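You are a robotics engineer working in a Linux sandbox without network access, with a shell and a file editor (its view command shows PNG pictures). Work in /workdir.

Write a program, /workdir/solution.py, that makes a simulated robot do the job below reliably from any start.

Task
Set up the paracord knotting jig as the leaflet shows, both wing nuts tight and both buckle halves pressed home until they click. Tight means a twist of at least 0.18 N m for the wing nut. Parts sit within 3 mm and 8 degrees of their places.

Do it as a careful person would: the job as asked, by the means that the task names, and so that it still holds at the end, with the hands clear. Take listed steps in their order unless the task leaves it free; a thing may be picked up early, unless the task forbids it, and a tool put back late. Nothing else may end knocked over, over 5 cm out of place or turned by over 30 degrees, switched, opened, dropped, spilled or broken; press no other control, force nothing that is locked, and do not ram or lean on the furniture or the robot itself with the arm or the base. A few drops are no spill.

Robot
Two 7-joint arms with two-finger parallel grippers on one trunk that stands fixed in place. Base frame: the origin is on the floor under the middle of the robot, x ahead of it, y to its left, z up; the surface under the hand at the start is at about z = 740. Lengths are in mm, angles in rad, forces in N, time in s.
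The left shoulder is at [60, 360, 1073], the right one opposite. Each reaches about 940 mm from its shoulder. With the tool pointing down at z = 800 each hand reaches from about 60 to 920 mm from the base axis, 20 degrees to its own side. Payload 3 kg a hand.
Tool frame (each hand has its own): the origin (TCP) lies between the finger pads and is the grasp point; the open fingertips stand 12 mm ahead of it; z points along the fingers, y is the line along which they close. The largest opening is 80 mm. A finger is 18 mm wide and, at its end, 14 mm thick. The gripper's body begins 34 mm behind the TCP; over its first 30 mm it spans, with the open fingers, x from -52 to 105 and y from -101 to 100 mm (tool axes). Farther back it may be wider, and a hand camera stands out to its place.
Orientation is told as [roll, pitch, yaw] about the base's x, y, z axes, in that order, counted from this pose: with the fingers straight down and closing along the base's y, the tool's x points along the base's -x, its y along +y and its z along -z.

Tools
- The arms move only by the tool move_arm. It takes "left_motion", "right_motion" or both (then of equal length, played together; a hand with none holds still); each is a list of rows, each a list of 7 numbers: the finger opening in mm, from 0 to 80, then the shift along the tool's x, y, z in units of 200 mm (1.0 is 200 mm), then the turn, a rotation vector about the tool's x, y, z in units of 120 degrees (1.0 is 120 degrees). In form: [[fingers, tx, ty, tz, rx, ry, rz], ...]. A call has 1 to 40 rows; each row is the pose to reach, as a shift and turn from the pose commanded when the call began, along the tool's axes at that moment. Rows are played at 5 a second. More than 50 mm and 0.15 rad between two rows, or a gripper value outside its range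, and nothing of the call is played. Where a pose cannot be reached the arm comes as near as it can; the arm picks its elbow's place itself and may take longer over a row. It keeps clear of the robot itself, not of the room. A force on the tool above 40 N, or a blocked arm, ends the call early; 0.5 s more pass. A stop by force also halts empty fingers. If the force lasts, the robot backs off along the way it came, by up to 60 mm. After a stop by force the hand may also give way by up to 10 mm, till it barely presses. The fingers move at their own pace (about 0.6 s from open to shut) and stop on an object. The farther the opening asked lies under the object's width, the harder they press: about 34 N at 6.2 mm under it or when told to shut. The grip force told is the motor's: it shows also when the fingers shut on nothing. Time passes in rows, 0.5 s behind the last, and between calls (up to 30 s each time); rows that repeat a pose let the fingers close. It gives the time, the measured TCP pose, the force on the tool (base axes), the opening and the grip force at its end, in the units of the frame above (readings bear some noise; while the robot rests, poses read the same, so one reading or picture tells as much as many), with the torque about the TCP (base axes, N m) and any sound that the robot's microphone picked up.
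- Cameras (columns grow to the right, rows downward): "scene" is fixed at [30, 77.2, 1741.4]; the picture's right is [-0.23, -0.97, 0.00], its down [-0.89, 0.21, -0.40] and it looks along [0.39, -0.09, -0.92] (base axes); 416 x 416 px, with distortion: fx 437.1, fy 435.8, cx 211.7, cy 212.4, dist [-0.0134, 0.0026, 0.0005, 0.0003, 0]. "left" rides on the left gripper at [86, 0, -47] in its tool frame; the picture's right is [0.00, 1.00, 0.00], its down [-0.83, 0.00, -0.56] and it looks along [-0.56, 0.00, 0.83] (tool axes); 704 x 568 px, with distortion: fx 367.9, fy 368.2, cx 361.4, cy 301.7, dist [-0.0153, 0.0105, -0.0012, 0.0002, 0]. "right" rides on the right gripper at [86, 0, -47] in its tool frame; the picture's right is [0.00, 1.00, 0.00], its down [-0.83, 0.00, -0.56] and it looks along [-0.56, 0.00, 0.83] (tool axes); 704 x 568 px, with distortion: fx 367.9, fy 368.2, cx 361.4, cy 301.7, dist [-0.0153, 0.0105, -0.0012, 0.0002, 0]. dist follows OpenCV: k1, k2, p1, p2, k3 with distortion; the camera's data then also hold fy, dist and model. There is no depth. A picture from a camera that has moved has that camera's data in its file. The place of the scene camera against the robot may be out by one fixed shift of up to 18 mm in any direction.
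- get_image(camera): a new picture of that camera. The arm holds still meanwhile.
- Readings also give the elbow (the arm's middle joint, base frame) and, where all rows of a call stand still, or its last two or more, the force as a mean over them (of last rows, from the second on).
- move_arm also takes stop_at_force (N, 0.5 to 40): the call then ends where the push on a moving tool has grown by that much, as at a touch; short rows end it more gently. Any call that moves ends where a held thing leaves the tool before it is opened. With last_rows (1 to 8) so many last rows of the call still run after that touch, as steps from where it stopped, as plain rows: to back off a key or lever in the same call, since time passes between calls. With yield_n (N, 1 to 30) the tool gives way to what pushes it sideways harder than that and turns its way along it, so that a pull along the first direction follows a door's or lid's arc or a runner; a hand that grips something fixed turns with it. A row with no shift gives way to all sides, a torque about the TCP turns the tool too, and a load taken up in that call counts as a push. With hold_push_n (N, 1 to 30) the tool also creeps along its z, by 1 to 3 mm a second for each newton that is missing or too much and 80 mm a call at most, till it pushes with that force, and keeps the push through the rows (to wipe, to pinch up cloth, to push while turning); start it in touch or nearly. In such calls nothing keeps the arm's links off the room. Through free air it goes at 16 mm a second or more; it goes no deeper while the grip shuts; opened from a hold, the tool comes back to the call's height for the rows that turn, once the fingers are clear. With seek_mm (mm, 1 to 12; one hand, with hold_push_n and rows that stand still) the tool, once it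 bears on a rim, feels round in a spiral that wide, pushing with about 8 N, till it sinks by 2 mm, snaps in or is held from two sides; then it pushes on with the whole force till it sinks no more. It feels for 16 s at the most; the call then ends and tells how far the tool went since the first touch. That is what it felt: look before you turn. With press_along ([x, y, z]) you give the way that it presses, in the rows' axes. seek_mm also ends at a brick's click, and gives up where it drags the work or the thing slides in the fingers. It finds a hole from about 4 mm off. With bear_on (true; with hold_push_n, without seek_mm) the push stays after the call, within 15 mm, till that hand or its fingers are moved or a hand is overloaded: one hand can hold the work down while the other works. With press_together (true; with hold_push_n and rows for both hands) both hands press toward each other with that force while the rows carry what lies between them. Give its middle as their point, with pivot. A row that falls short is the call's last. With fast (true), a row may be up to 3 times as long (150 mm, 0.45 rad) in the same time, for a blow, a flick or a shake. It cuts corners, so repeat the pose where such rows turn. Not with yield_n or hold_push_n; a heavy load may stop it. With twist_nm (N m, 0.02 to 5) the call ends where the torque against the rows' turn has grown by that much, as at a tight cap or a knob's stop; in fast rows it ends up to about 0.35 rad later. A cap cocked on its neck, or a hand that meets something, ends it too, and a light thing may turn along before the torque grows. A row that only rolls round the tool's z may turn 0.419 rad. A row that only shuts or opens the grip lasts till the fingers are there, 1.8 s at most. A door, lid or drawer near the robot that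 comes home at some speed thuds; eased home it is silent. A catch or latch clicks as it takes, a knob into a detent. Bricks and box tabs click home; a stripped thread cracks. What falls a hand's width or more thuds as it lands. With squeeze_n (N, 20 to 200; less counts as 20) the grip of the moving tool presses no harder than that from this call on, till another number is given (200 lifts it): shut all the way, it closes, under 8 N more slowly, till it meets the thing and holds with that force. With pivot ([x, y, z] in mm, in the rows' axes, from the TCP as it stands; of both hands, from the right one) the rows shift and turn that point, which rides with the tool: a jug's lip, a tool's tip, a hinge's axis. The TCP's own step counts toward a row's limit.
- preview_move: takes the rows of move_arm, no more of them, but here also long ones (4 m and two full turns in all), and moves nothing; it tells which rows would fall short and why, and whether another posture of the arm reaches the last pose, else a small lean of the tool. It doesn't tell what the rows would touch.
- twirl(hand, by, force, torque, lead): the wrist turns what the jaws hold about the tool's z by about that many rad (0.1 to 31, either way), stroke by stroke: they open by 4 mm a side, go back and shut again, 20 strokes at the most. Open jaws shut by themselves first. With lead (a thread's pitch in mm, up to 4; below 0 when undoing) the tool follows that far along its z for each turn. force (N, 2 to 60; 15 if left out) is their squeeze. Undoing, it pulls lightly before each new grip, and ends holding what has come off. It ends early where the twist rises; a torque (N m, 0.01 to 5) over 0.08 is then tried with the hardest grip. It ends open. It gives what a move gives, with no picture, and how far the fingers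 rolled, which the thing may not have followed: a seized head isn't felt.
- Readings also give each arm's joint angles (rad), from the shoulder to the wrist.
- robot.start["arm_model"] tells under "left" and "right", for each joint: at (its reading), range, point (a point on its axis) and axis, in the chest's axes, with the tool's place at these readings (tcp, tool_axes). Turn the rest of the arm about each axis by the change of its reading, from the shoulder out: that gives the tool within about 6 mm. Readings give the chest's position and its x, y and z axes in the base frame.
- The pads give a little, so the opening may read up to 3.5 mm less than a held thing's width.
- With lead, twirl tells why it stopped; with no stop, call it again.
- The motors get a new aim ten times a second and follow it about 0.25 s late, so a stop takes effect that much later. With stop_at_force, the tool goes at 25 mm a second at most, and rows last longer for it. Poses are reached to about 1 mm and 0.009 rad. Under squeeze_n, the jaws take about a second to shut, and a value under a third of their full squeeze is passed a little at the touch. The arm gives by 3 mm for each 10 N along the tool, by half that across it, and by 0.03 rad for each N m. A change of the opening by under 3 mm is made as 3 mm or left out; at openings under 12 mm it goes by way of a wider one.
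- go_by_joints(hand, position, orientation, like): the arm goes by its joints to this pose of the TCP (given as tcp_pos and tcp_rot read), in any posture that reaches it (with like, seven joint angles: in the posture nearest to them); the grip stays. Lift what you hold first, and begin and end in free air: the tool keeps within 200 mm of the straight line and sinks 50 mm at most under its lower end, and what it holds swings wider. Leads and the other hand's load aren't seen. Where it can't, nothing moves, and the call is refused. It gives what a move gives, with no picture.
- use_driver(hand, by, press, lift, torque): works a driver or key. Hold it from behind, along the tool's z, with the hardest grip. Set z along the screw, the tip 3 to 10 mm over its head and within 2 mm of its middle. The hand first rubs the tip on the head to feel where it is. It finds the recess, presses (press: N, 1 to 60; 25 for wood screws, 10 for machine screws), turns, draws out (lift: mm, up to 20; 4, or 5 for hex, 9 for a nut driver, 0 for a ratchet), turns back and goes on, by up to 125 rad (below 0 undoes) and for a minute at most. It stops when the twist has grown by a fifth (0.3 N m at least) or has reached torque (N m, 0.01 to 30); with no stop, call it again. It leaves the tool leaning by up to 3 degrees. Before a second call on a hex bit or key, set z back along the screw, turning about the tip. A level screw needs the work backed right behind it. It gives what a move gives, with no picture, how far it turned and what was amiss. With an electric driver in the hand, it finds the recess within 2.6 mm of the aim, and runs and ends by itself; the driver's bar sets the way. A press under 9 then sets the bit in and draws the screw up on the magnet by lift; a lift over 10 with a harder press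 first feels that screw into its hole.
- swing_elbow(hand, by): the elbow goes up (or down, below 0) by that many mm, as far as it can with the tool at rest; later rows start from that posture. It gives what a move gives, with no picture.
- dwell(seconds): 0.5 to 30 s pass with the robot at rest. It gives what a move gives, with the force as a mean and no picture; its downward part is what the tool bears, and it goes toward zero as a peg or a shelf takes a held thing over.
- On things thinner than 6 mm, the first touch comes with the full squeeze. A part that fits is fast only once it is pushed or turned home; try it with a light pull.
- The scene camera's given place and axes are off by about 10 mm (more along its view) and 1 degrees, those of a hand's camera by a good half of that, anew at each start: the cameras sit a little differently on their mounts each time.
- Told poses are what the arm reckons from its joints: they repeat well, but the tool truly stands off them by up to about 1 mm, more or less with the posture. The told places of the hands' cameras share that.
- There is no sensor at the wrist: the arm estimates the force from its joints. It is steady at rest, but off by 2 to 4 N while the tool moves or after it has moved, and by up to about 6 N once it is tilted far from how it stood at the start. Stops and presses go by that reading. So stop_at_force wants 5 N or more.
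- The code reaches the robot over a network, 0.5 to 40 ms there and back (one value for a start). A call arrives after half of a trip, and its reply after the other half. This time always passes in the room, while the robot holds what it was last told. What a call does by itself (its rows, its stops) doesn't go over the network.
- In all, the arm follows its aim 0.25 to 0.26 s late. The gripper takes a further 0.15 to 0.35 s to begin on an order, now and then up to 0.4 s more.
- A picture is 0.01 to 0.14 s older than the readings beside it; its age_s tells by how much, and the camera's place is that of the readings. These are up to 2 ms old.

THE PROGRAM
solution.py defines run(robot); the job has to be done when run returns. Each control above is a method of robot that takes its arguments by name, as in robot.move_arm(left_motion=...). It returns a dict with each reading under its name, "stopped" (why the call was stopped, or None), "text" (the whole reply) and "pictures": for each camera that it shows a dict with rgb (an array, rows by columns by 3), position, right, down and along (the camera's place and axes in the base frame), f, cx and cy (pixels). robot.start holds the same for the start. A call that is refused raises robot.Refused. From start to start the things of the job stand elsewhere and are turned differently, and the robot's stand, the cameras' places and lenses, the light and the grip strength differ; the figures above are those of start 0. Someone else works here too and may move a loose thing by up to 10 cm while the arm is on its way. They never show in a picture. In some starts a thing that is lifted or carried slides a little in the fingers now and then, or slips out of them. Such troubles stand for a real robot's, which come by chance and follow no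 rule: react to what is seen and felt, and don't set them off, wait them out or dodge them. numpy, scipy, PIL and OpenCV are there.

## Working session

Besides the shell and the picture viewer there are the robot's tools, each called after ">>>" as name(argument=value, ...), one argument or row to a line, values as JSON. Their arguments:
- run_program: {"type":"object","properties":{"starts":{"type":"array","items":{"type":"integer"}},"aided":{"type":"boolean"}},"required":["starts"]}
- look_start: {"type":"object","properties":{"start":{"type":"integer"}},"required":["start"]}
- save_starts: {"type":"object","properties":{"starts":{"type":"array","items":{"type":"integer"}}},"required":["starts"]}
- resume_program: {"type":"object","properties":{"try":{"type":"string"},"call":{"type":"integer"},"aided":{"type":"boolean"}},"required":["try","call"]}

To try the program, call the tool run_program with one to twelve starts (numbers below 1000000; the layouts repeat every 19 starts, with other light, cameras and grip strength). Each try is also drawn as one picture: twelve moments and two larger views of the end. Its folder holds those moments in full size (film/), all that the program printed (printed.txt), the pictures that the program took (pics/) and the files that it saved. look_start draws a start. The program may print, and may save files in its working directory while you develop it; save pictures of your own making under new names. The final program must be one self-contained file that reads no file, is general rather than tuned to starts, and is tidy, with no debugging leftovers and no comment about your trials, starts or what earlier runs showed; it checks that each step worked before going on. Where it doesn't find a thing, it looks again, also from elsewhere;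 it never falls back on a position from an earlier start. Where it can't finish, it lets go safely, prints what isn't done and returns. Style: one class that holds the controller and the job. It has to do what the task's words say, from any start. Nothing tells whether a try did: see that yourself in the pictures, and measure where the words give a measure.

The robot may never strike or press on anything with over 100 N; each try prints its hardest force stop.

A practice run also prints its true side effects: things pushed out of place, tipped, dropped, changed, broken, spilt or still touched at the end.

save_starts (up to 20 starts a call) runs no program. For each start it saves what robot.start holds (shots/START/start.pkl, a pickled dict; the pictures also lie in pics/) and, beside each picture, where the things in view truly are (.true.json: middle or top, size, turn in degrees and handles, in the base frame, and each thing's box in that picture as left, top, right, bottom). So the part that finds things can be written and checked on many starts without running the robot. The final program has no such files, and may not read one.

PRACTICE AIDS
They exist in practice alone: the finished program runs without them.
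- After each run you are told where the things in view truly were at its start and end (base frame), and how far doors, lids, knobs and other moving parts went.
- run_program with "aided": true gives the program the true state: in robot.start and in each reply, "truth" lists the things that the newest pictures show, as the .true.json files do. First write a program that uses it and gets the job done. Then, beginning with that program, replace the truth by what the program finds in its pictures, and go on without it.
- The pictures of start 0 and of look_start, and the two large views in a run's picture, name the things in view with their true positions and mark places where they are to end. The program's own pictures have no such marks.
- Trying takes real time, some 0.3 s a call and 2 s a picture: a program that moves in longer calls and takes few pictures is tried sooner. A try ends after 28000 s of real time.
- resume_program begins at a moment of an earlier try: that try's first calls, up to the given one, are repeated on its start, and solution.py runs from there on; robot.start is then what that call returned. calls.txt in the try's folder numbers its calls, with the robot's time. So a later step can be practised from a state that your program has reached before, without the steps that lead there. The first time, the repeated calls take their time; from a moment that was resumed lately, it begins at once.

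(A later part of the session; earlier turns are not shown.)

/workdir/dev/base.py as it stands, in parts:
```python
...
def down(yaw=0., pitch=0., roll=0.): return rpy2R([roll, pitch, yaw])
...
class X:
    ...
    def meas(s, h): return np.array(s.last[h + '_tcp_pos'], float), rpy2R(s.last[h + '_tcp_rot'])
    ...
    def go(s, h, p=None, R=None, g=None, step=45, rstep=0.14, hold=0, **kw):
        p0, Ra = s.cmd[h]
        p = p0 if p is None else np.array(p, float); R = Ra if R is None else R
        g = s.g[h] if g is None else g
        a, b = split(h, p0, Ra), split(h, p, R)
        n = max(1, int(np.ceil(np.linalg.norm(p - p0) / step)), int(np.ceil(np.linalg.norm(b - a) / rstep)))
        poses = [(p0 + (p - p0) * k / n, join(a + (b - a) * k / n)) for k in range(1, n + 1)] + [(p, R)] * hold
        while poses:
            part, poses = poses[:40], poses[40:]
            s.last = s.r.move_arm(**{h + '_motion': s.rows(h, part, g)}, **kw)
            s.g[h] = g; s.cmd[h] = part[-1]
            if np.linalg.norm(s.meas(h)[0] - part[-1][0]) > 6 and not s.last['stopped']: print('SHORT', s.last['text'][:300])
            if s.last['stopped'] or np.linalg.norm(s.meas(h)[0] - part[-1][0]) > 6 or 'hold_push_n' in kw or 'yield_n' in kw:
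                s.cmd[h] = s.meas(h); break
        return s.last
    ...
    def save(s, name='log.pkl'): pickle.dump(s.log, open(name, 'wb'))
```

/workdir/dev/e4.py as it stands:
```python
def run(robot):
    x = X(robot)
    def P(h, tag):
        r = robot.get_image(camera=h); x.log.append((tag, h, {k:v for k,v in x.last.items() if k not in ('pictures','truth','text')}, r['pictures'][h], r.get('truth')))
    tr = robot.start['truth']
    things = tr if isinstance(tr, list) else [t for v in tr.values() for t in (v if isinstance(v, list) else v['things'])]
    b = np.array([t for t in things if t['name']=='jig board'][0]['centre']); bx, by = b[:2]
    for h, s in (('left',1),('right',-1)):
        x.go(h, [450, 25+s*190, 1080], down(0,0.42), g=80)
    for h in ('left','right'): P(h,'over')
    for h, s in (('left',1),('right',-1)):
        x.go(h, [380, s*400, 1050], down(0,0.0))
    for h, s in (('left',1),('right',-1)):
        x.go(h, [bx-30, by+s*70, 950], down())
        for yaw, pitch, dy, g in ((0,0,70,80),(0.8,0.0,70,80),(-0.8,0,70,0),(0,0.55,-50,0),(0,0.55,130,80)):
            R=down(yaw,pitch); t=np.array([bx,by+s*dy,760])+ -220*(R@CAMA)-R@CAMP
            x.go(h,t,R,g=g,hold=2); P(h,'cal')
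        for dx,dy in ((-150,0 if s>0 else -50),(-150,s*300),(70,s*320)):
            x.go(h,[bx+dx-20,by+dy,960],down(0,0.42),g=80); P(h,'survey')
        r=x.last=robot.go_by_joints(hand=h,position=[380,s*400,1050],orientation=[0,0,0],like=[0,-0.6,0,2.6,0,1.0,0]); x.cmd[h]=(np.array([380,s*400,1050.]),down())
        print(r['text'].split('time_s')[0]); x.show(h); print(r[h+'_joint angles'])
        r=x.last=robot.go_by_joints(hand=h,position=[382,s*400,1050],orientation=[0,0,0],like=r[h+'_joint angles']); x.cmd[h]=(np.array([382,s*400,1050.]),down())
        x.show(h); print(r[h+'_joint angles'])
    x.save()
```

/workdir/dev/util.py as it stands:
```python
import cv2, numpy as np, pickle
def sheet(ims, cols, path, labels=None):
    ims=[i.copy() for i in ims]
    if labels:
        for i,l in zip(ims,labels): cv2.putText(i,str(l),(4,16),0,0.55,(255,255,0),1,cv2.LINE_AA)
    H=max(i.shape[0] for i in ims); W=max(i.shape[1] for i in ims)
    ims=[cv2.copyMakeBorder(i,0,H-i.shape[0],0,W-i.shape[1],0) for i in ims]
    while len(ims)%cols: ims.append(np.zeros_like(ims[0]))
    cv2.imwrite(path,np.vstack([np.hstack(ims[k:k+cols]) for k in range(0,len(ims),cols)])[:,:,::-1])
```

```bash
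cd /workdir && python3 - <<'EOF'
s=open('dev/e4.py').read()
a=s.index("        r=x.last=robot.go_by_joints"); b=s.index("    x.save()")
s=s[:a]+"        x.last=robot.go_by_joints(hand=h,position=[380,s*400,1050],orientation=[0,0,0],like=[0,-0.6,0,2.6,0,1.0,0]); x.cmd[h]=(np.array([380,s*400,1050.]),down())\n"+s[b:]
open('dev/e4.py','w').write(s)
s=open('dev/base.py').read()
s=s.replace("print('SHORT', s.last['text'][:300])","print('SHORT', h, part[-1][0].round(), s.meas(h)[0], s.last[h+'_joint angles'])")
open('dev/base.py','w').write(s)
EOF
cat dev/base.py dev/e4.py > solution.py; python3 -c "
import pickle
L=pickle.load(open('runs/007_start1/log.pkl','rb'))
for l in L[10:]: print(l[0],l[2]['time_s'],l[2]['right_tcp_pos'],l[2]['right_tcp_rot'],l[2]['right_joint angles'])
"
```

```text
cal 35.2 [484.7, 64.3, 895.0] [-0.002, 0.0, 0.0] [0.442, 0.412, 0.354, 2.023, -0.209, 0.74, 0.925]
cal 38.1 [495.8, 37.4, 894.9] [-0.003, -0.002, 0.798] [0.278, 0.405, 0.475, 2.065, -0.278, 0.73, 0.131]
cal 41.5 [495.7, 91.8, 894.7] [-0.002, 0.004, -0.803] [0.618, 0.466, 0.197, 1.913, -0.122, 0.777, 1.684]
cal 43.7 [554.1, 177.1, 894.1] [-0.024, 0.508, -0.063] [0.621, 1.285, 0.382, 0.476, -0.003, 1.768, 0.859]
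cal 45.9 [559.7, 4.5, 895.8] [-0.003, 0.548, -0.005] [0.243, 0.74, 0.396, 1.471, 0.037, 1.433, 0.595]
survey 47.7 [352.2, 85.1, 960.6] [-0.002, 0.419, -0.003] [0.358, 0.271, 0.56, 2.046, 0.206, 1.133, 0.812]
survey 49.5 [351.2, -164.7, 961.7] [0.003, 0.417, 0.0] [0.131, -0.23, 0.363, 2.576, 0.293, 1.176, 0.304]
survey 51.0 [571.9, -184.3, 961.9] [-0.002, 0.419, 0.0] [0.0, 0.351, 0.318, 1.864, 0.021, 1.344, 0.312]
```

>>> run_program(
  starts=[2,3,4,5,6,7,8,9,10],
  aided=true,
)

```text
start 2: the program ran to its end; ended at 49 s after 42 calls; force stops 0; side effects: none; picture: runs/008_start2/film.png
truly, at the start (base frame, mm): jig board middle [560.0, -25.0, 772.0], turned -90.0 degrees; red end block middle [369.0, 104.0, 763.0], turned -79.0 degrees; nylon collar middle [687.0, 267.0, 744.0], turned 94.0 degrees; blue end block middle [426.0, -219.0, 764.0], turned -123.0 degrees; nylon collar middle [455.0, -126.0, 744.0], turned -155.0 degrees; rod block middle [409.0, 5.0, 758.0], turned -95.0 degrees; knotting rod middle [560.0, 299.0, 792.0], turned -90.0 degrees; cord peg middle [351.0, 194.0, 760.0], turned -122.0 degrees; knotting rod middle [560.0, 251.0, 792.0], turned -90.0 degrees; cord peg middle [478.0, 362.0, 760.0], turned 105.0 degrees; knotting rod middle [510.0, 299.0, 792.0], turned -90.0 degrees; cord peg middle [670.0, 350.0, 760.0], turned -91.0 degrees; knotting rod middle [510.0, 251.0, 792.0], turned -90.0 degrees; cord peg middle [437.0, 93.0, 760.0], turned -46.0 degrees; core ball middle [544.0, -465.0, 754.0], turned 12.0 degrees; rod spacer middle [387.0, -82.0, 745.0], turned 91.0 degrees
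truly, at the end (base frame, mm): jig board middle [560.0, -25.0, 772.0], turned -90.0 degrees; red end block middle [369.0, 104.0, 763.0], turned -79.0 degrees; nylon collar middle [687.0, 267.0, 744.0], turned 94.0 degrees; blue end block middle [426.0, -219.0, 764.0], turned -123.0 degrees; nylon collar middle [455.0, -126.0, 744.0], turned -155.0 degrees; rod block middle [409.0, 5.0, 758.0], turned -95.0 degrees; knotting rod middle [560.0, 299.0, 792.0], turned -90.0 degrees; cord peg middle [351.0, 194.0, 760.0], turned -122.0 degrees; knotting rod middle [560.0, 251.0, 792.0], turned -90.0 degrees; cord peg middle [478.0, 362.0, 760.0], turned 105.0 degrees; knotting rod middle [510.0, 299.0, 792.0], turned -90.0 degrees; cord peg middle [670.0, 350.0, 760.0], turned -91.0 degrees; knotting rod middle [510.0, 251.0, 792.0], turned -90.0 degrees; cord peg middle [437.0, 93.0, 760.0], turned -46.0 degrees; core ball middle [544.0, -465.0, 754.0], turned 12.0 degrees; rod spacer middle [387.0, -82.0, 745.0], turned 91.0 degrees

start 3: the program ran to its end; ended at 54 s after 42 calls; force stops 0; side effects: none; picture: runs/008_start3/film.png
truly, at the start (base frame, mm): jig board middle [610.0, -75.0, 772.0], turned -90.0 degrees; red end block middle [499.0, 47.0, 763.0], turned -69.0 degrees; nylon collar middle [611.0, 292.0, 744.0], turned 169.0 degrees; blue end block middle [404.0, -254.0, 764.0], turned 51.0 degrees; nylon collar middle [378.0, -127.0, 744.0], turned 177.0 degrees; rod block middle [392.0, -34.0, 758.0], turned -68.0 degrees; knotting rod middle [615.0, 232.0, 792.0], turned -86.0 degrees; cord peg middle [467.0, 297.0, 760.0], turned 14.0 degrees; knotting rod middle [619.0, 184.0, 792.0], turned -86.0 degrees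; cord peg middle [376.0, 130.0, 760.0], turned -26.0 degrees; knotting rod middle [565.0, 228.0, 792.0], turned -86.0 degrees; cord peg middle [392.0, 295.0, 760.0], turned 113.0 degrees; knotting rod middle [569.0, 180.0, 792.0], turned -86.0 degrees; cord peg middle [464.0, 128.0, 760.0], turned -133.0 degrees; core ball middle [507.0, -218.0, 754.0], turned 131.0 degrees; rod spacer middle [503.0, -96.0, 745.0], turned 112.0 degrees
truly, at the end (base frame, mm): jig board middle [610.0, -75.0, 772.0], turned -90.0 degrees; red end block middle [499.0, 47.0, 763.0], turned -69.0 degrees; nylon collar middle [611.0, 292.0, 744.0], turned 169.0 degrees; blue end block middle [404.0, -254.0, 764.0], turned 51.0 degrees; nylon collar middle [378.0, -127.0, 744.0], turned 177.0 degrees; rod block middle [392.0, -34.0, 758.0], turned -68.0 degrees; knotting rod middle [615.0, 232.0, 792.0], turned -86.0 degrees; cord peg middle [467.0, 297.0, 760.0], turned 14.0 degrees; knotting rod middle [619.0, 184.0, 792.0], turned -86.0 degrees; cord peg middle [376.0, 130.0, 760.0], turned -26.0 degrees; knotting rod middle [565.0, 228.0, 792.0], turned -86.0 degrees; cord peg middle [392.0, 295.0, 760.0], turned 113.0 degrees; knotting rod middle [569.0, 180.0, 792.0], turned -86.0 degrees; cord peg middle [464.0, 128.0, 760.0], turned -133.0 degrees; core ball middle [507.0, -218.0, 754.0], turned 131.0 degrees; rod spacer middle [503.0, -96.0, 745.0], turned 112.0 degrees
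SHORT left [ 648. -125.  895.] [634.  -92.8 895. ] [0.503, 1.236, 0.302, 0.538, -0.028, 1.733, 0.485]

start 4: the program ran to its end; ended at 49 s after 42 calls; force stops 0; side effects: none; picture: runs/008_start4/film.png
truly, at the start (base frame, mm): jig board middle [560.0, -25.0, 772.0], turned -90.0 degrees; red end block middle [355.0, 134.0, 763.0], turned 124.0 degrees; nylon collar middle [432.0, 185.0, 744.0], turned -138.0 degrees; blue end block middle [367.0, -153.0, 764.0], turned -141.0 degrees; nylon collar middle [463.0, -1.0, 744.0], turned -158.0 degrees; rod block middle [374.0, -37.0, 758.0], turned 41.0 degrees; knotting rod middle [560.0, 299.0, 792.0], turned -90.0 degrees; cord peg middle [423.0, 100.0, 760.0], turned -120.0 degrees; knotting rod middle [560.0, 251.0, 792.0], turned -90.0 degrees; cord peg middle [607.0, 366.0, 760.0], turned -134.0 degrees; knotting rod middle [510.0, 299.0, 792.0], turned -90.0 degrees; cord peg middle [432.0, 139.0, 760.0], turned -82.0 degrees; knotting rod middle [510.0, 251.0, 792.0], turned -90.0 degrees; cord peg middle [687.0, 336.0, 760.0], turned -160.0 degrees; core ball middle [635.0, -356.0, 754.0], turned -77.0 degrees; rod spacer middle [462.0, -67.0, 745.0], turned 176.0 degrees
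truly, at the end (base frame, mm): jig board middle [560.0, -25.0, 772.0], turned -90.0 degrees; red end block middle [355.0, 134.0, 763.0], turned 124.0 degrees; nylon collar middle [432.0, 185.0, 744.0], turned -138.0 degrees; blue end block middle [367.0, -153.0, 764.0], turned -141.0 degrees; nylon collar middle [463.0, -1.0, 744.0], turned -158.0 degrees; rod block middle [374.0, -37.0, 758.0], turned 41.0 degrees; knotting rod middle [560.0, 299.0, 792.0], turned -90.0 degrees; cord peg middle [423.0, 100.0, 760.0], turned -120.0 degrees; knotting rod middle [560.0, 251.0, 792.0], turned -90.0 degrees; cord peg middle [607.0, 366.0, 760.0], turned -134.0 degrees; knotting rod middle [510.0, 299.0, 792.0], turned -90.0 degrees; cord peg middle [432.0, 139.0, 760.0], turned -82.0 degrees; knotting rod middle [510.0, 251.0, 792.0], turned -90.0 degrees; cord peg middle [687.0, 336.0, 760.0], turned -160.0 degrees; core ball middle [635.0, -356.0, 754.0], turned -77.0 degrees; rod spacer middle [462.0, -67.0, 745.0], turned 176.0 degrees

start 5: the program ran to its end; ended at 50 s after 42 calls; force stops 0; side effects: none; picture: runs/008_start5/film.png
truly, at the start (base frame, mm): jig board middle [510.0, 25.0, 772.0], turned -90.0 degrees; red end block middle [298.0, 174.0, 763.0], turned -97.0 degrees; nylon collar middle [358.0, -90.0, 744.0], turned 37.0 degrees; blue end block middle [304.0, -151.0, 764.0], turned -13.0 degrees; nylon collar middle [296.0, -28.0, 744.0], turned 40.0 degrees; rod block middle [395.0, 68.0, 758.0], turned 35.0 degrees; knotting rod middle [510.0, 349.0, 792.0], turned -90.0 degrees; cord peg middle [406.0, 172.0, 760.0], turned 137.0 degrees; knotting rod middle [510.0, 301.0, 792.0], turned -90.0 degrees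; cord peg middle [693.0, 357.0, 760.0], turned -148.0 degrees; knotting rod middle [460.0, 349.0, 792.0], turned -90.0 degrees; cord peg middle [293.0, 308.0, 760.0], turned 112.0 degrees; knotting rod middle [460.0, 301.0, 792.0], turned -90.0 degrees; cord peg middle [350.0, 202.0, 760.0], turned -28.0 degrees; core ball middle [453.0, -359.0, 754.0], turned 58.0 degrees; rod spacer middle [307.0, 67.0, 745.0], turned 25.0 degrees
truly, at the end (base frame, mm): jig board middle [510.0, 25.0, 772.0], turned -90.0 degrees; red end block middle [298.0, 174.0, 763.0], turned -97.0 degrees; nylon collar middle [358.0, -90.0, 744.0], turned 37.0 degrees; blue end block middle [304.0, -151.0, 764.0], turned -13.0 degrees; nylon collar middle [296.0, -28.0, 744.0], turned 40.0 degrees; rod block middle [395.0, 68.0, 758.0], turned 35.0 degrees; knotting rod middle [510.0, 349.0, 792.0], turned -90.0 degrees; cord peg middle [406.0, 172.0, 760.0], turned 137.0 degrees; knotting rod middle [510.0, 301.0, 792.0], turned -90.0 degrees; cord peg middle [693.0, 357.0, 760.0], turned -148.0 degrees; knotting rod middle [460.0, 349.0, 792.0], turned -90.0 degrees; cord peg middle [293.0, 308.0, 760.0], turned 112.0 degrees; knotting rod middle [460.0, 301.0, 792.0], turned -90.0 degrees; cord peg middle [350.0, 202.0, 760.0], turned -28.0 degrees; core ball middle [453.0, -359.0, 754.0], turned 58.0 degrees; rod spacer middle [307.0, 67.0, 745.0], turned 25.0 degrees

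start 6: the program ran to its end; ended at 52 s after 42 calls; force stops 0; side effects: none; picture: runs/008_start6/film.png
truly, at the start (base frame, mm): jig board middle [710.0, 25.0, 772.0], turned -90.0 degrees; red end block middle [521.0, 215.0, 763.0], turned 176.0 degrees; nylon collar middle [844.0, 294.0, 744.0], turned 140.0 degrees; blue end block middle [565.0, -151.0, 764.0], turned -124.0 degrees; nylon collar middle [479.0, 4.0, 744.0], turned 88.0 degrees; rod block middle [542.0, -16.0, 758.0], turned -101.0 degrees; knotting rod middle [710.0, 349.0, 792.0], turned -90.0 degrees; cord peg middle [579.0, 50.0, 760.0], turned -61.0 degrees; knotting rod middle [710.0, 301.0, 792.0], turned -90.0 degrees; cord peg middle [535.0, 421.0, 760.0], turned -18.0 degrees; knotting rod middle [660.0, 349.0, 792.0], turned -90.0 degrees; cord peg middle [487.0, 126.0, 760.0], turned -140.0 degrees; knotting rod middle [660.0, 301.0, 792.0], turned -90.0 degrees; cord peg middle [579.0, 415.0, 760.0], turned -171.0 degrees; core ball middle [498.0, -235.0, 754.0], turned -138.0 degrees; rod spacer middle [591.0, 119.0, 745.0], turned -45.0 degrees
truly, at the end (base frame, mm): jig board middle [710.0, 25.0, 772.0], turned -90.0 degrees; red end block middle [521.0, 215.0, 763.0], turned 176.0 degrees; nylon collar middle [844.0, 294.0, 744.0], turned 140.0 degrees; blue end block middle [565.0, -151.0, 764.0], turned -124.0 degrees; nylon collar middle [479.0, 4.0, 744.0], turned 88.0 degrees; rod block middle [542.0, -16.0, 758.0], turned -101.0 degrees; knotting rod middle [710.0, 349.0, 792.0], turned -90.0 degrees; knotting rod middle [710.0, 301.0, 792.0], turned -90.0 degrees; cord peg middle [535.0, 421.0, 760.0], turned -18.0 degrees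; knotting rod middle [660.0, 349.0, 792.0], turned -90.0 degrees; knotting rod middle [660.0, 301.0, 792.0], turned -90.0 degrees; cord peg middle [579.0, 415.0, 760.0], turned -171.0 degrees; core ball middle [498.0, -235.0, 754.0], turned -138.0 degrees; rod spacer middle [591.0, 119.0, 745.0], turned -45.0 degrees; lacing fid middle [710.0, -253.0, 784.0], turned -90.0 degrees; pronged buckle middle [678.0, -392.0, 745.0], turned 118.0 degrees
SHORT left [748. -25. 895.] [723.   31.6 894.5] [0.344, 1.22, 0.239, 0.546, -0.073, 1.689, 0.157]
SHORT left [748. 155. 895.] [723.6  42.9 895.2] [0.342, 1.258, 0.227, 0.469, -0.066, 1.745, 0.168]
SHORT right [748.  75. 895.] [713.8  25.  894. ] [0.476, 1.239, 0.077, 0.503, 0.051, 1.623, 0.935]
SHORT right [ 748. -105.  895.] [714.7  13.  894.8] [0.457, 1.271, 0.086, 0.442, 0.052, 1.676, 0.888]

start 7: the program ran to its end; ended at 50 s after 42 calls; force stops 0; side effects: none; picture: runs/008_start7/film.png
truly, at the start (base frame, mm): jig board middle [510.0, 25.0, 772.0], turned -90.0 degrees; red end block middle [276.0, 108.0, 763.0], turned -89.0 degrees; nylon collar middle [298.0, 248.0, 744.0], turned 65.0 degrees; blue end block middle [282.0, -154.0, 764.0], turned 87.0 degrees; nylon collar middle [422.0, -358.0, 744.0], turned 22.0 degrees; rod block middle [363.0, 161.0, 758.0], turned 10.0 degrees; knotting rod middle [510.0, 349.0, 792.0], turned -90.0 degrees; cord peg middle [379.0, 232.0, 760.0], turned 153.0 degrees; knotting rod middle [510.0, 301.0, 792.0], turned -90.0 degrees; cord peg middle [303.0, 379.0, 760.0], turned 41.0 degrees; knotting rod middle [460.0, 349.0, 792.0], turned -90.0 degrees; cord peg middle [422.0, 226.0, 760.0], turned 36.0 degrees; knotting rod middle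 [460.0, 301.0, 792.0], turned -90.0 degrees; cord peg middle [645.0, 362.0, 760.0], turned 53.0 degrees; core ball middle [390.0, -130.0, 754.0], turned 86.0 degrees; rod spacer middle [310.0, -10.0, 745.0], turned 7.0 degrees
truly, at the end (base frame, mm): jig board middle [510.0, 25.0, 772.0], turned -90.0 degrees; red end block middle [276.0, 108.0, 763.0], turned -89.0 degrees; nylon collar middle [298.0, 248.0, 744.0], turned 65.0 degrees; blue end block middle [282.0, -154.0, 764.0], turned 87.0 degrees; nylon collar middle [422.0, -358.0, 744.0], turned 22.0 degrees; rod block middle [363.0, 161.0, 758.0], turned 10.0 degrees; knotting rod middle [510.0, 349.0, 792.0], turned -90.0 degrees; cord peg middle [379.0, 232.0, 760.0], turned 153.0 degrees; knotting rod middle [510.0, 301.0, 792.0], turned -90.0 degrees; cord peg middle [303.0, 379.0, 760.0], turned 41.0 degrees; knotting rod middle [460.0, 349.0, 792.0], turned -90.0 degrees; cord peg middle [422.0, 226.0, 760.0], turned 36.0 degrees; knotting rod middle [460.0, 301.0, 792.0], turned -90.0 degrees; cord peg middle [645.0, 362.0, 760.0], turned 53.0 degrees; core ball middle [390.0, -130.0, 754.0], turned 86.0 degrees; rod spacer middle [310.0, -10.0, 745.0], turned 7.0 degrees

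start 8: the program ran to its end; ended at 53 s after 42 calls; force stops 0; side effects: none; picture: runs/008_start8/film.png
truly, at the start (base frame, mm): jig board middle [510.0, 125.0, 772.0], turned -90.0 degrees; red end block middle [319.0, 73.0, 763.0], turned -101.0 degrees; nylon collar middle [362.0, 260.0, 744.0], turned 153.0 degrees; blue end block middle [305.0, -46.0, 764.0], turned 110.0 degrees; nylon collar middle [310.0, -264.0, 744.0], turned 126.0 degrees; rod block middle [378.0, 178.0, 758.0], turned -79.0 degrees; knotting rod middle [510.0, 449.0, 792.0], turned -90.0 degrees; cord peg middle [354.0, 348.0, 760.0], turned -6.0 degrees; knotting rod middle [510.0, 401.0, 792.0], turned -90.0 degrees; cord peg middle [484.0, 504.0, 760.0], turned -39.0 degrees; knotting rod middle [460.0, 449.0, 792.0], turned -90.0 degrees; cord peg middle [421.0, 334.0, 760.0], turned 145.0 degrees; knotting rod middle [460.0, 401.0, 792.0], turned -90.0 degrees; cord peg middle [410.0, 275.0, 760.0], turned -147.0 degrees; core ball middle [487.0, -108.0, 754.0], turned -173.0 degrees; rod spacer middle [402.0, 76.0, 745.0], turned 127.0 degrees
truly, at the end (base frame, mm): jig board middle [510.0, 125.0, 772.0], turned -90.0 degrees; red end block middle [319.0, 73.0, 763.0], turned -101.0 degrees; nylon collar middle [362.0, 260.0, 744.0], turned 153.0 degrees; blue end block middle [305.0, -46.0, 764.0], turned 110.0 degrees; nylon collar middle [310.0, -264.0, 744.0], turned 126.0 degrees; rod block middle [378.0, 178.0, 758.0], turned -79.0 degrees; knotting rod middle [510.0, 449.0, 792.0], turned -90.0 degrees; cord peg middle [354.0, 348.0, 760.0], turned -6.0 degrees; knotting rod middle [510.0, 401.0, 792.0], turned -90.0 degrees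; cord peg middle [484.0, 504.0, 760.0], turned -39.0 degrees; knotting rod middle [460.0, 449.0, 792.0], turned -90.0 degrees; cord peg middle [421.0, 334.0, 760.0], turned 145.0 degrees; knotting rod middle [460.0, 401.0, 792.0], turned -90.0 degrees; cord peg middle [410.0, 275.0, 760.0], turned -147.0 degrees; core ball middle [487.0, -108.0, 754.0], turned -173.0 degrees; rod spacer middle [402.0, 76.0, 745.0], turned 127.0 degrees

start 9: the program ran to its end; ended at 47 s after 42 calls; force stops 0; side effects: none; picture: runs/008_start9/film.png
truly, at the start (base frame, mm): jig board middle [510.0, 25.0, 772.0], turned -90.0 degrees; red end block middle [400.0, 194.0, 763.0], turned 81.0 degrees; nylon collar middle [314.0, 257.0, 744.0], turned -122.0 degrees; blue end block middle [305.0, -121.0, 764.0], turned -108.0 degrees; nylon collar middle [607.0, -265.0, 744.0], turned -83.0 degrees; rod block middle [356.0, 86.0, 758.0], turned -79.0 degrees; knotting rod middle [542.0, 351.0, 792.0], turned -86.0 degrees; cord peg middle [311.0, 329.0, 760.0], turned 54.0 degrees; knotting rod middle [545.0, 303.0, 792.0], turned -86.0 degrees; cord peg middle [288.0, 191.0, 760.0], turned -101.0 degrees; knotting rod middle [492.0, 347.0, 792.0], turned -86.0 degrees; cord peg middle [603.0, 324.0, 747.0], turned -82.0 degrees; knotting rod middle [495.0, 299.0, 792.0], turned -86.0 degrees; cord peg middle [575.0, 418.0, 760.0], turned 86.0 degrees; core ball middle [272.0, -292.0, 754.0], turned -116.0 degrees; rod spacer middle [313.0, 6.0, 745.0], turned 21.0 degrees
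truly, at the end (base frame, mm): jig board middle [510.0, 25.0, 772.0], turned -90.0 degrees; red end block middle [400.0, 194.0, 763.0], turned 81.0 degrees; nylon collar middle [314.0, 257.0, 744.0], turned -122.0 degrees; blue end block middle [305.0, -121.0, 764.0], turned -108.0 degrees; nylon collar middle [607.0, -265.0, 744.0], turned -83.0 degrees; rod block middle [356.0, 86.0, 758.0], turned -79.0 degrees; knotting rod middle [542.0, 351.0, 792.0], turned -86.0 degrees; cord peg middle [311.0, 329.0, 760.0], turned 54.0 degrees; knotting rod middle [545.0, 303.0, 792.0], turned -86.0 degrees; cord peg middle [288.0, 191.0, 760.0], turned -101.0 degrees; knotting rod middle [492.0, 347.0, 792.0], turned -86.0 degrees; cord peg middle [603.0, 324.0, 747.0], turned -82.0 degrees; knotting rod middle [495.0, 299.0, 792.0], turned -86.0 degrees; cord peg middle [575.0, 418.0, 760.0], turned 86.0 degrees; core ball middle [272.0, -292.0, 754.0], turned -116.0 degrees; rod spacer middle [313.0, 6.0, 745.0], turned 21.0 degrees

start 10: the program ran to its end; ended at 51 s after 42 calls; force stops 0; side effects: none; picture: runs/008_start10/film.png
truly, at the start (base frame, mm): jig board middle [610.0, 25.0, 772.0], turned -90.0 degrees; red end block middle [446.0, 239.0, 763.0], turned -95.0 degrees; nylon collar middle [412.0, 4.0, 744.0], turned -63.0 degrees; blue end block middle [420.0, -118.0, 764.0], turned -91.0 degrees; nylon collar middle [445.0, -201.0, 744.0], turned 127.0 degrees; rod block middle [462.0, 70.0, 758.0], turned 2.0 degrees; knotting rod middle [617.0, 382.0, 792.0], turned -96.0 degrees; cord peg middle [503.0, 138.0, 760.0], turned 49.0 degrees; knotting rod middle [612.0, 334.0, 792.0], turned -96.0 degrees; cord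 peg middle [438.0, 148.0, 760.0], turned 25.0 degrees; knotting rod middle [567.0, 387.0, 792.0], turned -96.0 degrees; cord peg middle [504.0, 277.0, 760.0], turned 75.0 degrees; knotting rod middle [563.0, 339.0, 792.0], turned -96.0 degrees; cord peg middle [631.0, 270.0, 760.0], turned -67.0 degrees; core ball middle [599.0, -388.0, 754.0], turned -65.0 degrees; rod spacer middle [496.0, -3.0, 745.0], turned -83.0 degrees
truly, at the end (base frame, mm): jig board middle [610.0, 25.0, 772.0], turned -90.0 degrees; red end block middle [446.0, 239.0, 763.0], turned -95.0 degrees; nylon collar middle [412.0, 4.0, 744.0], turned -63.0 degrees; blue end block middle [420.0, -118.0, 764.0], turned -91.0 degrees; nylon collar middle [445.0, -201.0, 744.0], turned 127.0 degrees; rod block middle [462.0, 70.0, 758.0], turned 2.0 degrees; knotting rod middle [617.0, 382.0, 792.0], turned -96.0 degrees; cord peg middle [503.0, 138.0, 760.0], turned 49.0 degrees; knotting rod middle [612.0, 334.0, 792.0], turned -96.0 degrees; cord peg middle [438.0, 148.0, 760.0], turned 25.0 degrees; knotting rod middle [567.0, 387.0, 792.0], turned -96.0 degrees; cord peg middle [504.0, 277.0, 760.0], turned 75.0 degrees; knotting rod middle [563.0, 339.0, 792.0], turned -96.0 degrees; cord peg middle [631.0, 270.0, 760.0], turned -67.0 degrees; core ball middle [599.0, -388.0, 754.0], turned -65.0 degrees; rod spacer middle [496.0, -3.0, 745.0], turned -83.0 degrees
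SHORT right [648.  75. 895.] [639.4  64.2 893.7] [0.476, 1.222, 0.239, 0.559, 0.047, 1.778, 0.698]
```

>>> run_program(
  starts=[11,12,13,14,15,16,17,18],
  aided=true,
)

```text
start 11: the program ran to its end; ended at 48 s after 42 calls; force stops 0; side effects: none; picture: runs/009_start11/film.png
truly, at the start (base frame, mm): jig board middle [560.0, -25.0, 772.0], turned -90.0 degrees; red end block middle [385.0, 133.0, 763.0], turned -102.0 degrees; nylon collar middle [457.0, 52.0, 744.0], turned -113.0 degrees; blue end block middle [379.0, -162.0, 764.0], turned 70.0 degrees; nylon collar middle [669.0, -297.0, 744.0], turned 51.0 degrees; rod block middle [430.0, -47.0, 758.0], turned 169.0 degrees; knotting rod middle [567.0, 310.0, 792.0], turned -94.0 degrees; cord peg middle [318.0, 198.0, 760.0], turned -130.0 degrees; knotting rod middle [564.0, 262.0, 792.0], turned -94.0 degrees; cord peg middle [714.0, 351.0, 760.0], turned -173.0 degrees; knotting rod middle [518.0, 314.0, 792.0], turned -94.0 degrees; cord peg middle [352.0, 216.0, 760.0], turned 0.0 degrees; knotting rod middle [514.0, 266.0, 792.0], turned -94.0 degrees; cord peg middle [639.0, 347.0, 760.0], turned -15.0 degrees; core ball middle [509.0, -262.0, 754.0], turned 5.0 degrees; rod spacer middle [345.0, 18.0, 745.0], turned -86.0 degrees
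truly, at the end (base frame, mm): jig board middle [560.0, -25.0, 772.0], turned -90.0 degrees; red end block middle [385.0, 133.0, 763.0], turned -102.0 degrees; nylon collar middle [457.0, 52.0, 744.0], turned -113.0 degrees; blue end block middle [379.0, -162.0, 764.0], turned 70.0 degrees; nylon collar middle [669.0, -297.0, 744.0], turned 51.0 degrees; rod block middle [430.0, -47.0, 758.0], turned 169.0 degrees; knotting rod middle [567.0, 310.0, 792.0], turned -94.0 degrees; cord peg middle [318.0, 198.0, 760.0], turned -130.0 degrees; knotting rod middle [564.0, 262.0, 792.0], turned -94.0 degrees; cord peg middle [714.0, 351.0, 760.0], turned -173.0 degrees; knotting rod middle [518.0, 314.0, 792.0], turned -94.0 degrees; cord peg middle [352.0, 216.0, 760.0], turned 0.0 degrees; knotting rod middle [514.0, 266.0, 792.0], turned -94.0 degrees; cord peg middle [639.0, 347.0, 760.0], turned -15.0 degrees; core ball middle [509.0, -262.0, 754.0], turned 5.0 degrees; rod spacer middle [345.0, 18.0, 745.0], turned -86.0 degrees

start 12: the program ran to its end; ended at 53 s after 42 calls; force stops 0; side effects: none; picture: runs/009_start12/film.png
truly, at the start (base frame, mm): jig board middle [610.0, -75.0, 772.0], turned -90.0 degrees; red end block middle [465.0, 112.0, 763.0], turned 103.0 degrees; nylon collar middle [693.0, 199.0, 744.0], turned -153.0 degrees; blue end block middle [424.0, -171.0, 764.0], turned -103.0 degrees; nylon collar middle [398.0, -281.0, 744.0], turned 111.0 degrees; rod block middle [490.0, -16.0, 758.0], turned 170.0 degrees; knotting rod middle [622.0, 273.0, 792.0], turned -93.0 degrees; cord peg middle [389.0, 39.0, 760.0], turned -99.0 degrees; knotting rod middle [619.0, 225.0, 792.0], turned -93.0 degrees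; cord peg middle [460.0, 336.0, 760.0], turned 158.0 degrees; knotting rod middle [572.0, 276.0, 792.0], turned -93.0 degrees; cord peg middle [522.0, 278.0, 765.0], turned -127.0 degrees; knotting rod middle [569.0, 228.0, 792.0], turned -93.0 degrees; cord peg middle [405.0, 184.0, 760.0], turned 60.0 degrees; core ball middle [498.0, -288.0, 754.0], turned -177.0 degrees; rod spacer middle [401.0, -56.0, 745.0], turned 121.0 degrees
truly, at the end (base frame, mm): jig board middle [610.0, -75.0, 772.0], turned -90.0 degrees; red end block middle [465.0, 112.0, 763.0], turned 103.0 degrees; nylon collar middle [693.0, 199.0, 744.0], turned -153.0 degrees; blue end block middle [424.0, -171.0, 764.0], turned -103.0 degrees; nylon collar middle [398.0, -281.0, 744.0], turned 111.0 degrees; rod block middle [490.0, -16.0, 758.0], turned 170.0 degrees; knotting rod middle [622.0, 273.0, 792.0], turned -93.0 degrees; cord peg middle [389.0, 39.0, 760.0], turned -99.0 degrees; knotting rod middle [619.0, 225.0, 792.0], turned -93.0 degrees; cord peg middle [460.0, 336.0, 760.0], turned 158.0 degrees; knotting rod middle [572.0, 276.0, 792.0], turned -93.0 degrees; cord peg middle [522.0, 278.0, 765.0], turned -127.0 degrees; knotting rod middle [569.0, 228.0, 792.0], turned -93.0 degrees; cord peg middle [405.0, 184.0, 760.0], turned 60.0 degrees; core ball middle [498.0, -288.0, 754.0], turned -177.0 degrees; rod spacer middle [401.0, -56.0, 745.0], turned 121.0 degrees
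SHORT left [ 648. -125.  895.] [633.8 -92.6 894.7] [0.506, 1.216, 0.279, 0.569, -0.007, 1.717, 0.483]

start 13: the program ran to its end; ended at 51 s after 42 calls; force stops 0; side effects: none; picture: runs/009_start13/film.png
truly, at the start (base frame, mm): jig board middle [510.0, -25.0, 772.0], turned -90.0 degrees; red end block middle [333.0, 110.0, 763.0], turned -111.0 degrees; nylon collar middle [636.0, 296.0, 744.0], turned 112.0 degrees; blue end block middle [310.0, -176.0, 764.0], turned -104.0 degrees; nylon collar middle [399.0, 39.0, 744.0], turned 154.0 degrees; rod block middle [313.0, 4.0, 758.0], turned -104.0 degrees; knotting rod middle [510.0, 299.0, 792.0], turned -90.0 degrees; cord peg middle [315.0, 184.0, 760.0], turned -1.0 degrees; knotting rod middle [510.0, 251.0, 792.0], turned -90.0 degrees; cord peg middle [269.0, 257.0, 760.0], turned 83.0 degrees; knotting rod middle [460.0, 299.0, 792.0], turned -90.0 degrees; cord peg middle [407.0, 89.0, 760.0], turned -38.0 degrees; knotting rod middle [460.0, 251.0, 792.0], turned -90.0 degrees; cord peg middle [672.0, 222.0, 760.0], turned -77.0 degrees; core ball middle [269.0, -326.0, 754.0], turned 108.0 degrees; rod spacer middle [386.0, -191.0, 745.0], turned -3.0 degrees
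truly, at the end (base frame, mm): jig board middle [510.0, -25.0, 772.0], turned -90.0 degrees; red end block middle [333.0, 110.0, 763.0], turned -111.0 degrees; nylon collar middle [636.0, 296.0, 744.0], turned 112.0 degrees; blue end block middle [310.0, -176.0, 764.0], turned -104.0 degrees; nylon collar middle [399.0, 39.0, 744.0], turned 154.0 degrees; rod block middle [313.0, 4.0, 758.0], turned -104.0 degrees; knotting rod middle [510.0, 299.0, 792.0], turned -90.0 degrees; cord peg middle [315.0, 184.0, 760.0], turned -1.0 degrees; knotting rod middle [510.0, 251.0, 792.0], turned -90.0 degrees; cord peg middle [269.0, 257.0, 760.0], turned 83.0 degrees; knotting rod middle [460.0, 299.0, 792.0], turned -90.0 degrees; cord peg middle [407.0, 89.0, 760.0], turned -38.0 degrees; knotting rod middle [460.0, 251.0, 792.0], turned -90.0 degrees; cord peg middle [672.0, 222.0, 760.0], turned -77.0 degrees; core ball middle [269.0, -326.0, 754.0], turned 108.0 degrees; rod spacer middle [386.0, -191.0, 745.0], turned -3.0 degrees

start 14: the program ran to its end; ended at 50 s after 42 calls; force stops 0; side effects: none; picture: runs/009_start14/film.png
truly, at the start (base frame, mm): jig board middle [547.0, -5.0, 772.0], turned 88.0 degrees; red end block middle [373.0, 202.0, 763.0], turned -96.0 degrees; nylon collar middle [433.0, 199.0, 744.0], turned 7.0 degrees; blue end block middle [346.0, -100.0, 764.0], turned -91.0 degrees; nylon collar middle [632.0, -241.0, 744.0], turned -73.0 degrees; rod block middle [421.0, 75.0, 758.0], turned -102.0 degrees; knotting rod middle [560.0, 349.0, 792.0], turned -90.0 degrees; cord peg middle [553.0, 232.0, 760.0], turned -176.0 degrees; knotting rod middle [560.0, 301.0, 792.0], turned -90.0 degrees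; cord peg middle [741.0, 274.0, 760.0], turned 128.0 degrees; knotting rod middle [510.0, 349.0, 792.0], turned -90.0 degrees; cord peg middle [412.0, 406.0, 760.0], turned -150.0 degrees; knotting rod middle [510.0, 301.0, 792.0], turned -90.0 degrees; cord peg middle [693.0, 290.0, 760.0], turned -5.0 degrees; core ball middle [451.0, -86.0, 754.0], turned 159.0 degrees; rod spacer middle [380.0, -11.0, 745.0], turned -78.0 degrees
truly, at the end (base frame, mm): jig board middle [547.0, -5.0, 772.0], turned 88.0 degrees; red end block middle [373.0, 202.0, 763.0], turned -96.0 degrees; nylon collar middle [433.0, 199.0, 744.0], turned 7.0 degrees; blue end block middle [346.0, -100.0, 764.0], turned -91.0 degrees; nylon collar middle [632.0, -241.0, 744.0], turned -73.0 degrees; rod block middle [421.0, 75.0, 758.0], turned -102.0 degrees; knotting rod middle [560.0, 349.0, 792.0], turned -90.0 degrees; cord peg middle [553.0, 232.0, 760.0], turned -176.0 degrees; knotting rod middle [560.0, 301.0, 792.0], turned -90.0 degrees; cord peg middle [741.0, 274.0, 760.0], turned 128.0 degrees; knotting rod middle [510.0, 349.0, 792.0], turned -90.0 degrees; cord peg middle [412.0, 406.0, 760.0], turned -150.0 degrees; knotting rod middle [510.0, 301.0, 792.0], turned -90.0 degrees; cord peg middle [693.0, 290.0, 760.0], turned -5.0 degrees; core ball middle [451.0, -86.0, 754.0], turned 159.0 degrees; rod spacer middle [380.0, -11.0, 745.0], turned -78.0 degrees

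start 15: the program ran to its end; ended at 52 s after 42 calls; force stops 0; side effects: none; picture: runs/009_start15/film.png
truly, at the start (base frame, mm): jig board middle [496.0, 89.0, 772.0], turned 94.0 degrees; red end block middle [313.0, 169.0, 763.0], turned 64.0 degrees; nylon collar middle [574.0, 509.0, 744.0], turned -80.0 degrees; blue end block middle [338.0, -9.0, 764.0], turned -84.0 degrees; nylon collar middle [339.0, 90.0, 744.0], turned -146.0 degrees; rod block middle [376.0, 266.0, 758.0], turned -101.0 degrees; knotting rod middle [539.0, 449.0, 792.0], turned -90.0 degrees; cord peg middle [335.0, 425.0, 760.0], turned 106.0 degrees; knotting rod middle [540.0, 401.0, 792.0], turned -90.0 degrees; cord peg middle [296.0, 485.0, 760.0], turned 131.0 degrees; knotting rod middle [489.0, 449.0, 792.0], turned -90.0 degrees; cord peg middle [724.0, 413.0, 760.0], turned 81.0 degrees; knotting rod middle [490.0, 401.0, 792.0], turned -90.0 degrees; cord peg middle [374.0, 329.0, 760.0], turned 161.0 degrees; core ball middle [442.0, -218.0, 774.0], turned 17.0 degrees; rod spacer middle [304.0, 347.0, 745.0], turned 157.0 degrees
truly, at the end (base frame, mm): jig board middle [496.0, 89.0, 772.0], turned 94.0 degrees; red end block middle [313.0, 169.0, 763.0], turned 64.0 degrees; nylon collar middle [574.0, 509.0, 744.0], turned -80.0 degrees; blue end block middle [338.0, -9.0, 764.0], turned -84.0 degrees; nylon collar middle [339.0, 90.0, 744.0], turned -146.0 degrees; rod block middle [376.0, 266.0, 758.0], turned -101.0 degrees; knotting rod middle [539.0, 449.0, 792.0], turned -90.0 degrees; cord peg middle [335.0, 425.0, 760.0], turned 106.0 degrees; knotting rod middle [540.0, 401.0, 792.0], turned -90.0 degrees; cord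 peg middle [296.0, 485.0, 760.0], turned 131.0 degrees; knotting rod middle [489.0, 449.0, 792.0], turned -90.0 degrees; cord peg middle [724.0, 413.0, 760.0], turned 81.0 degrees; knotting rod middle [490.0, 401.0, 792.0], turned -90.0 degrees; cord peg middle [374.0, 329.0, 760.0], turned 161.0 degrees; core ball middle [442.0, -218.0, 774.0], turned 17.0 degrees; rod spacer middle [304.0, 347.0, 745.0], turned 157.0 degrees

start 16: the program ran to its end; ended at 54 s after 42 calls; force stops 0; side effects: none; picture: runs/009_start16/film.png
truly, at the start (base frame, mm): jig board middle [710.0, 25.0, 772.0], turned -90.0 degrees; red end block middle [511.0, 131.0, 763.0], turned 119.0 degrees; nylon collar middle [595.0, -63.0, 744.0], turned -174.0 degrees; blue end block middle [519.0, -91.0, 764.0], turned 104.0 degrees; nylon collar middle [485.0, -223.0, 744.0], turned -72.0 degrees; rod block middle [597.0, 186.0, 758.0], turned -83.0 degrees; knotting rod middle [704.0, 323.0, 792.0], turned -91.0 degrees; cord peg middle [522.0, 30.0, 760.0], turned -81.0 degrees; knotting rod middle [703.0, 275.0, 792.0], turned -91.0 degrees; cord peg middle [824.0, 280.0, 760.0], turned -93.0 degrees; knotting rod middle [654.0, 324.0, 792.0], turned -91.0 degrees; cord peg middle [665.0, 385.0, 760.0], turned 55.0 degrees; knotting rod middle [653.0, 276.0, 792.0], turned -91.0 degrees; cord peg middle [510.0, 383.0, 760.0], turned -59.0 degrees; core ball middle [615.0, -249.0, 774.0], turned 96.0 degrees; rod spacer middle [578.0, 22.0, 745.0], turned -103.0 degrees
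truly, at the end (base frame, mm): jig board middle [710.0, 25.0, 772.0], turned -90.0 degrees; red end block middle [511.0, 131.0, 763.0], turned 119.0 degrees; nylon collar middle [595.0, -63.0, 744.0], turned -174.0 degrees; blue end block middle [519.0, -91.0, 764.0], turned 104.0 degrees; nylon collar middle [485.0, -223.0, 744.0], turned -72.0 degrees; rod block middle [597.0, 186.0, 758.0], turned -83.0 degrees; knotting rod middle [704.0, 323.0, 792.0], turned -91.0 degrees; cord peg middle [522.0, 30.0, 760.0], turned -81.0 degrees; knotting rod middle [703.0, 275.0, 792.0], turned -91.0 degrees; cord peg middle [824.0, 280.0, 760.0], turned -93.0 degrees; knotting rod middle [654.0, 324.0, 792.0], turned -91.0 degrees; cord peg middle [665.0, 385.0, 760.0], turned 55.0 degrees; knotting rod middle [653.0, 276.0, 792.0], turned -91.0 degrees; cord peg middle [510.0, 383.0, 760.0], turned -59.0 degrees; core ball middle [615.0, -249.0, 774.0], turned 96.0 degrees; rod spacer middle [578.0, 22.0, 745.0], turned -103.0 degrees
SHORT left [748. -25. 895.] [722.4  32.1 895.1] [0.354, 1.203, 0.201, 0.572, -0.045, 1.677, 0.147]
SHORT left [748. 155. 895.] [725.7  54.  894.8] [0.335, 1.232, 0.185, 0.515, -0.026, 1.738, 0.164]
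SHORT right [748.  75. 895.] [713.2  24.9 894.6] [0.459, 1.21, 0.122, 0.559, 0.009, 1.597, 0.941]
SHORT right [ 748. -105.  895.] [714.8  13.5 894.5] [0.447, 1.26, 0.126, 0.466, 0.016, 1.662, 0.895]

start 17: the program ran to its end; ended at 50 s after 42 calls; force stops 0; side effects: none; picture: runs/009_start17/film.png
truly, at the start (base frame, mm): jig board middle [510.0, 25.0, 772.0], turned -90.0 degrees; red end block middle [383.0, 174.0, 763.0], turned 15.0 degrees; nylon collar middle [306.0, 291.0, 744.0], turned 49.0 degrees; blue end block middle [311.0, -212.0, 764.0], turned 74.0 degrees; nylon collar middle [425.0, 88.0, 744.0], turned -20.0 degrees; rod block middle [364.0, 58.0, 758.0], turned -92.0 degrees; knotting rod middle [536.0, 324.0, 792.0], turned -97.0 degrees; cord peg middle [608.0, 344.0, 760.0], turned 58.0 degrees; knotting rod middle [530.0, 277.0, 792.0], turned -97.0 degrees; cord peg middle [333.0, 404.0, 760.0], turned -11.0 degrees; knotting rod middle [486.0, 331.0, 792.0], turned -97.0 degrees; cord peg middle [286.0, 364.0, 760.0], turned -138.0 degrees; knotting rod middle [481.0, 283.0, 792.0], turned -97.0 degrees; cord peg middle [484.0, 399.0, 760.0], turned 14.0 degrees; core ball middle [393.0, -9.0, 754.0], turned -179.0 degrees; rod spacer middle [322.0, -58.0, 745.0], turned -4.0 degrees
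truly, at the end (base frame, mm): jig board middle [510.0, 25.0, 772.0], turned -90.0 degrees; red end block middle [383.0, 174.0, 763.0], turned 15.0 degrees; nylon collar middle [306.0, 291.0, 744.0], turned 49.0 degrees; blue end block middle [311.0, -212.0, 764.0], turned 74.0 degrees; nylon collar middle [425.0, 88.0, 744.0], turned -20.0 degrees; rod block middle [364.0, 58.0, 758.0], turned -92.0 degrees; knotting rod middle [536.0, 324.0, 792.0], turned -97.0 degrees; cord peg middle [608.0, 344.0, 760.0], turned 58.0 degrees; knotting rod middle [530.0, 277.0, 792.0], turned -97.0 degrees; cord peg middle [333.0, 404.0, 760.0], turned -11.0 degrees; knotting rod middle [486.0, 331.0, 792.0], turned -97.0 degrees; cord peg middle [286.0, 364.0, 760.0], turned -138.0 degrees; knotting rod middle [481.0, 283.0, 792.0], turned -97.0 degrees; cord peg middle [484.0, 399.0, 760.0], turned 14.0 degrees; core ball middle [393.0, -9.0, 754.0], turned -179.0 degrees; rod spacer middle [322.0, -58.0, 745.0], turned -4.0 degrees

start 18: the program ran to its end; ended at 50 s after 42 calls; force stops 0; side effects: none; picture: runs/009_start18/film.png
truly, at the start (base frame, mm): jig board middle [510.0, 25.0, 772.0], turned -90.0 degrees; red end block middle [377.0, 197.0, 763.0], turned 15.0 degrees; nylon collar middle [353.0, 137.0, 744.0], turned -21.0 degrees; blue end block middle [314.0, -108.0, 764.0], turned -76.0 degrees; nylon collar middle [293.0, -234.0, 744.0], turned 124.0 degrees; rod block middle [394.0, 65.0, 758.0], turned -174.0 degrees; knotting rod middle [510.0, 349.0, 792.0], turned -90.0 degrees; cord peg middle [368.0, 407.0, 760.0], turned -157.0 degrees; knotting rod middle [510.0, 301.0, 792.0], turned -90.0 degrees; cord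 peg middle [285.0, 143.0, 760.0], turned 1.0 degrees; knotting rod middle [460.0, 349.0, 792.0], turned -90.0 degrees; cord peg middle [301.0, 392.0, 760.0], turned 27.0 degrees; knotting rod middle [460.0, 301.0, 792.0], turned -90.0 degrees; cord peg middle [571.0, 289.0, 747.0], turned 88.0 degrees; core ball middle [360.0, -203.0, 754.0], turned -20.0 degrees; rod spacer middle [304.0, 60.0, 745.0], turned -165.0 degrees
truly, at the end (base frame, mm): jig board middle [510.0, 25.0, 772.0], turned -90.0 degrees; red end block middle [377.0, 197.0, 763.0], turned 15.0 degrees; nylon collar middle [353.0, 137.0, 744.0], turned -21.0 degrees; blue end block middle [314.0, -108.0, 764.0], turned -76.0 degrees; nylon collar middle [293.0, -234.0, 744.0], turned 124.0 degrees; rod block middle [394.0, 65.0, 758.0], turned -174.0 degrees; knotting rod middle [510.0, 349.0, 792.0], turned -90.0 degrees; cord peg middle [368.0, 407.0, 760.0], turned -157.0 degrees; knotting rod middle [510.0, 301.0, 792.0], turned -90.0 degrees; cord peg middle [285.0, 143.0, 760.0], turned 1.0 degrees; knotting rod middle [460.0, 349.0, 792.0], turned -90.0 degrees; cord peg middle [301.0, 392.0, 760.0], turned 27.0 degrees; knotting rod middle [460.0, 301.0, 792.0], turned -90.0 degrees; cord peg middle [571.0, 289.0, 747.0], turned 88.0 degrees; core ball middle [360.0, -203.0, 754.0], turned -20.0 degrees; rod spacer middle [304.0, 60.0, 745.0], turned -165.0 degrees
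```

```bash
cd /workdir
python3 - <<'EOF'
import sys,glob; sys.path.insert(0,'dev')
from util import *
L=pickle.load(open(glob.glob('runs/00[789]_start11/log.pkl')[0],'rb'))
sheet([cv2.resize(l[3]['rgb'][::-1,::-1],None,fx=.7,fy=.7,interpolation=cv2.INTER_AREA) for l in L if l[0] in('over','survey')],3,'dev/v/a.png')
EOF
```

```text
(no output)
```

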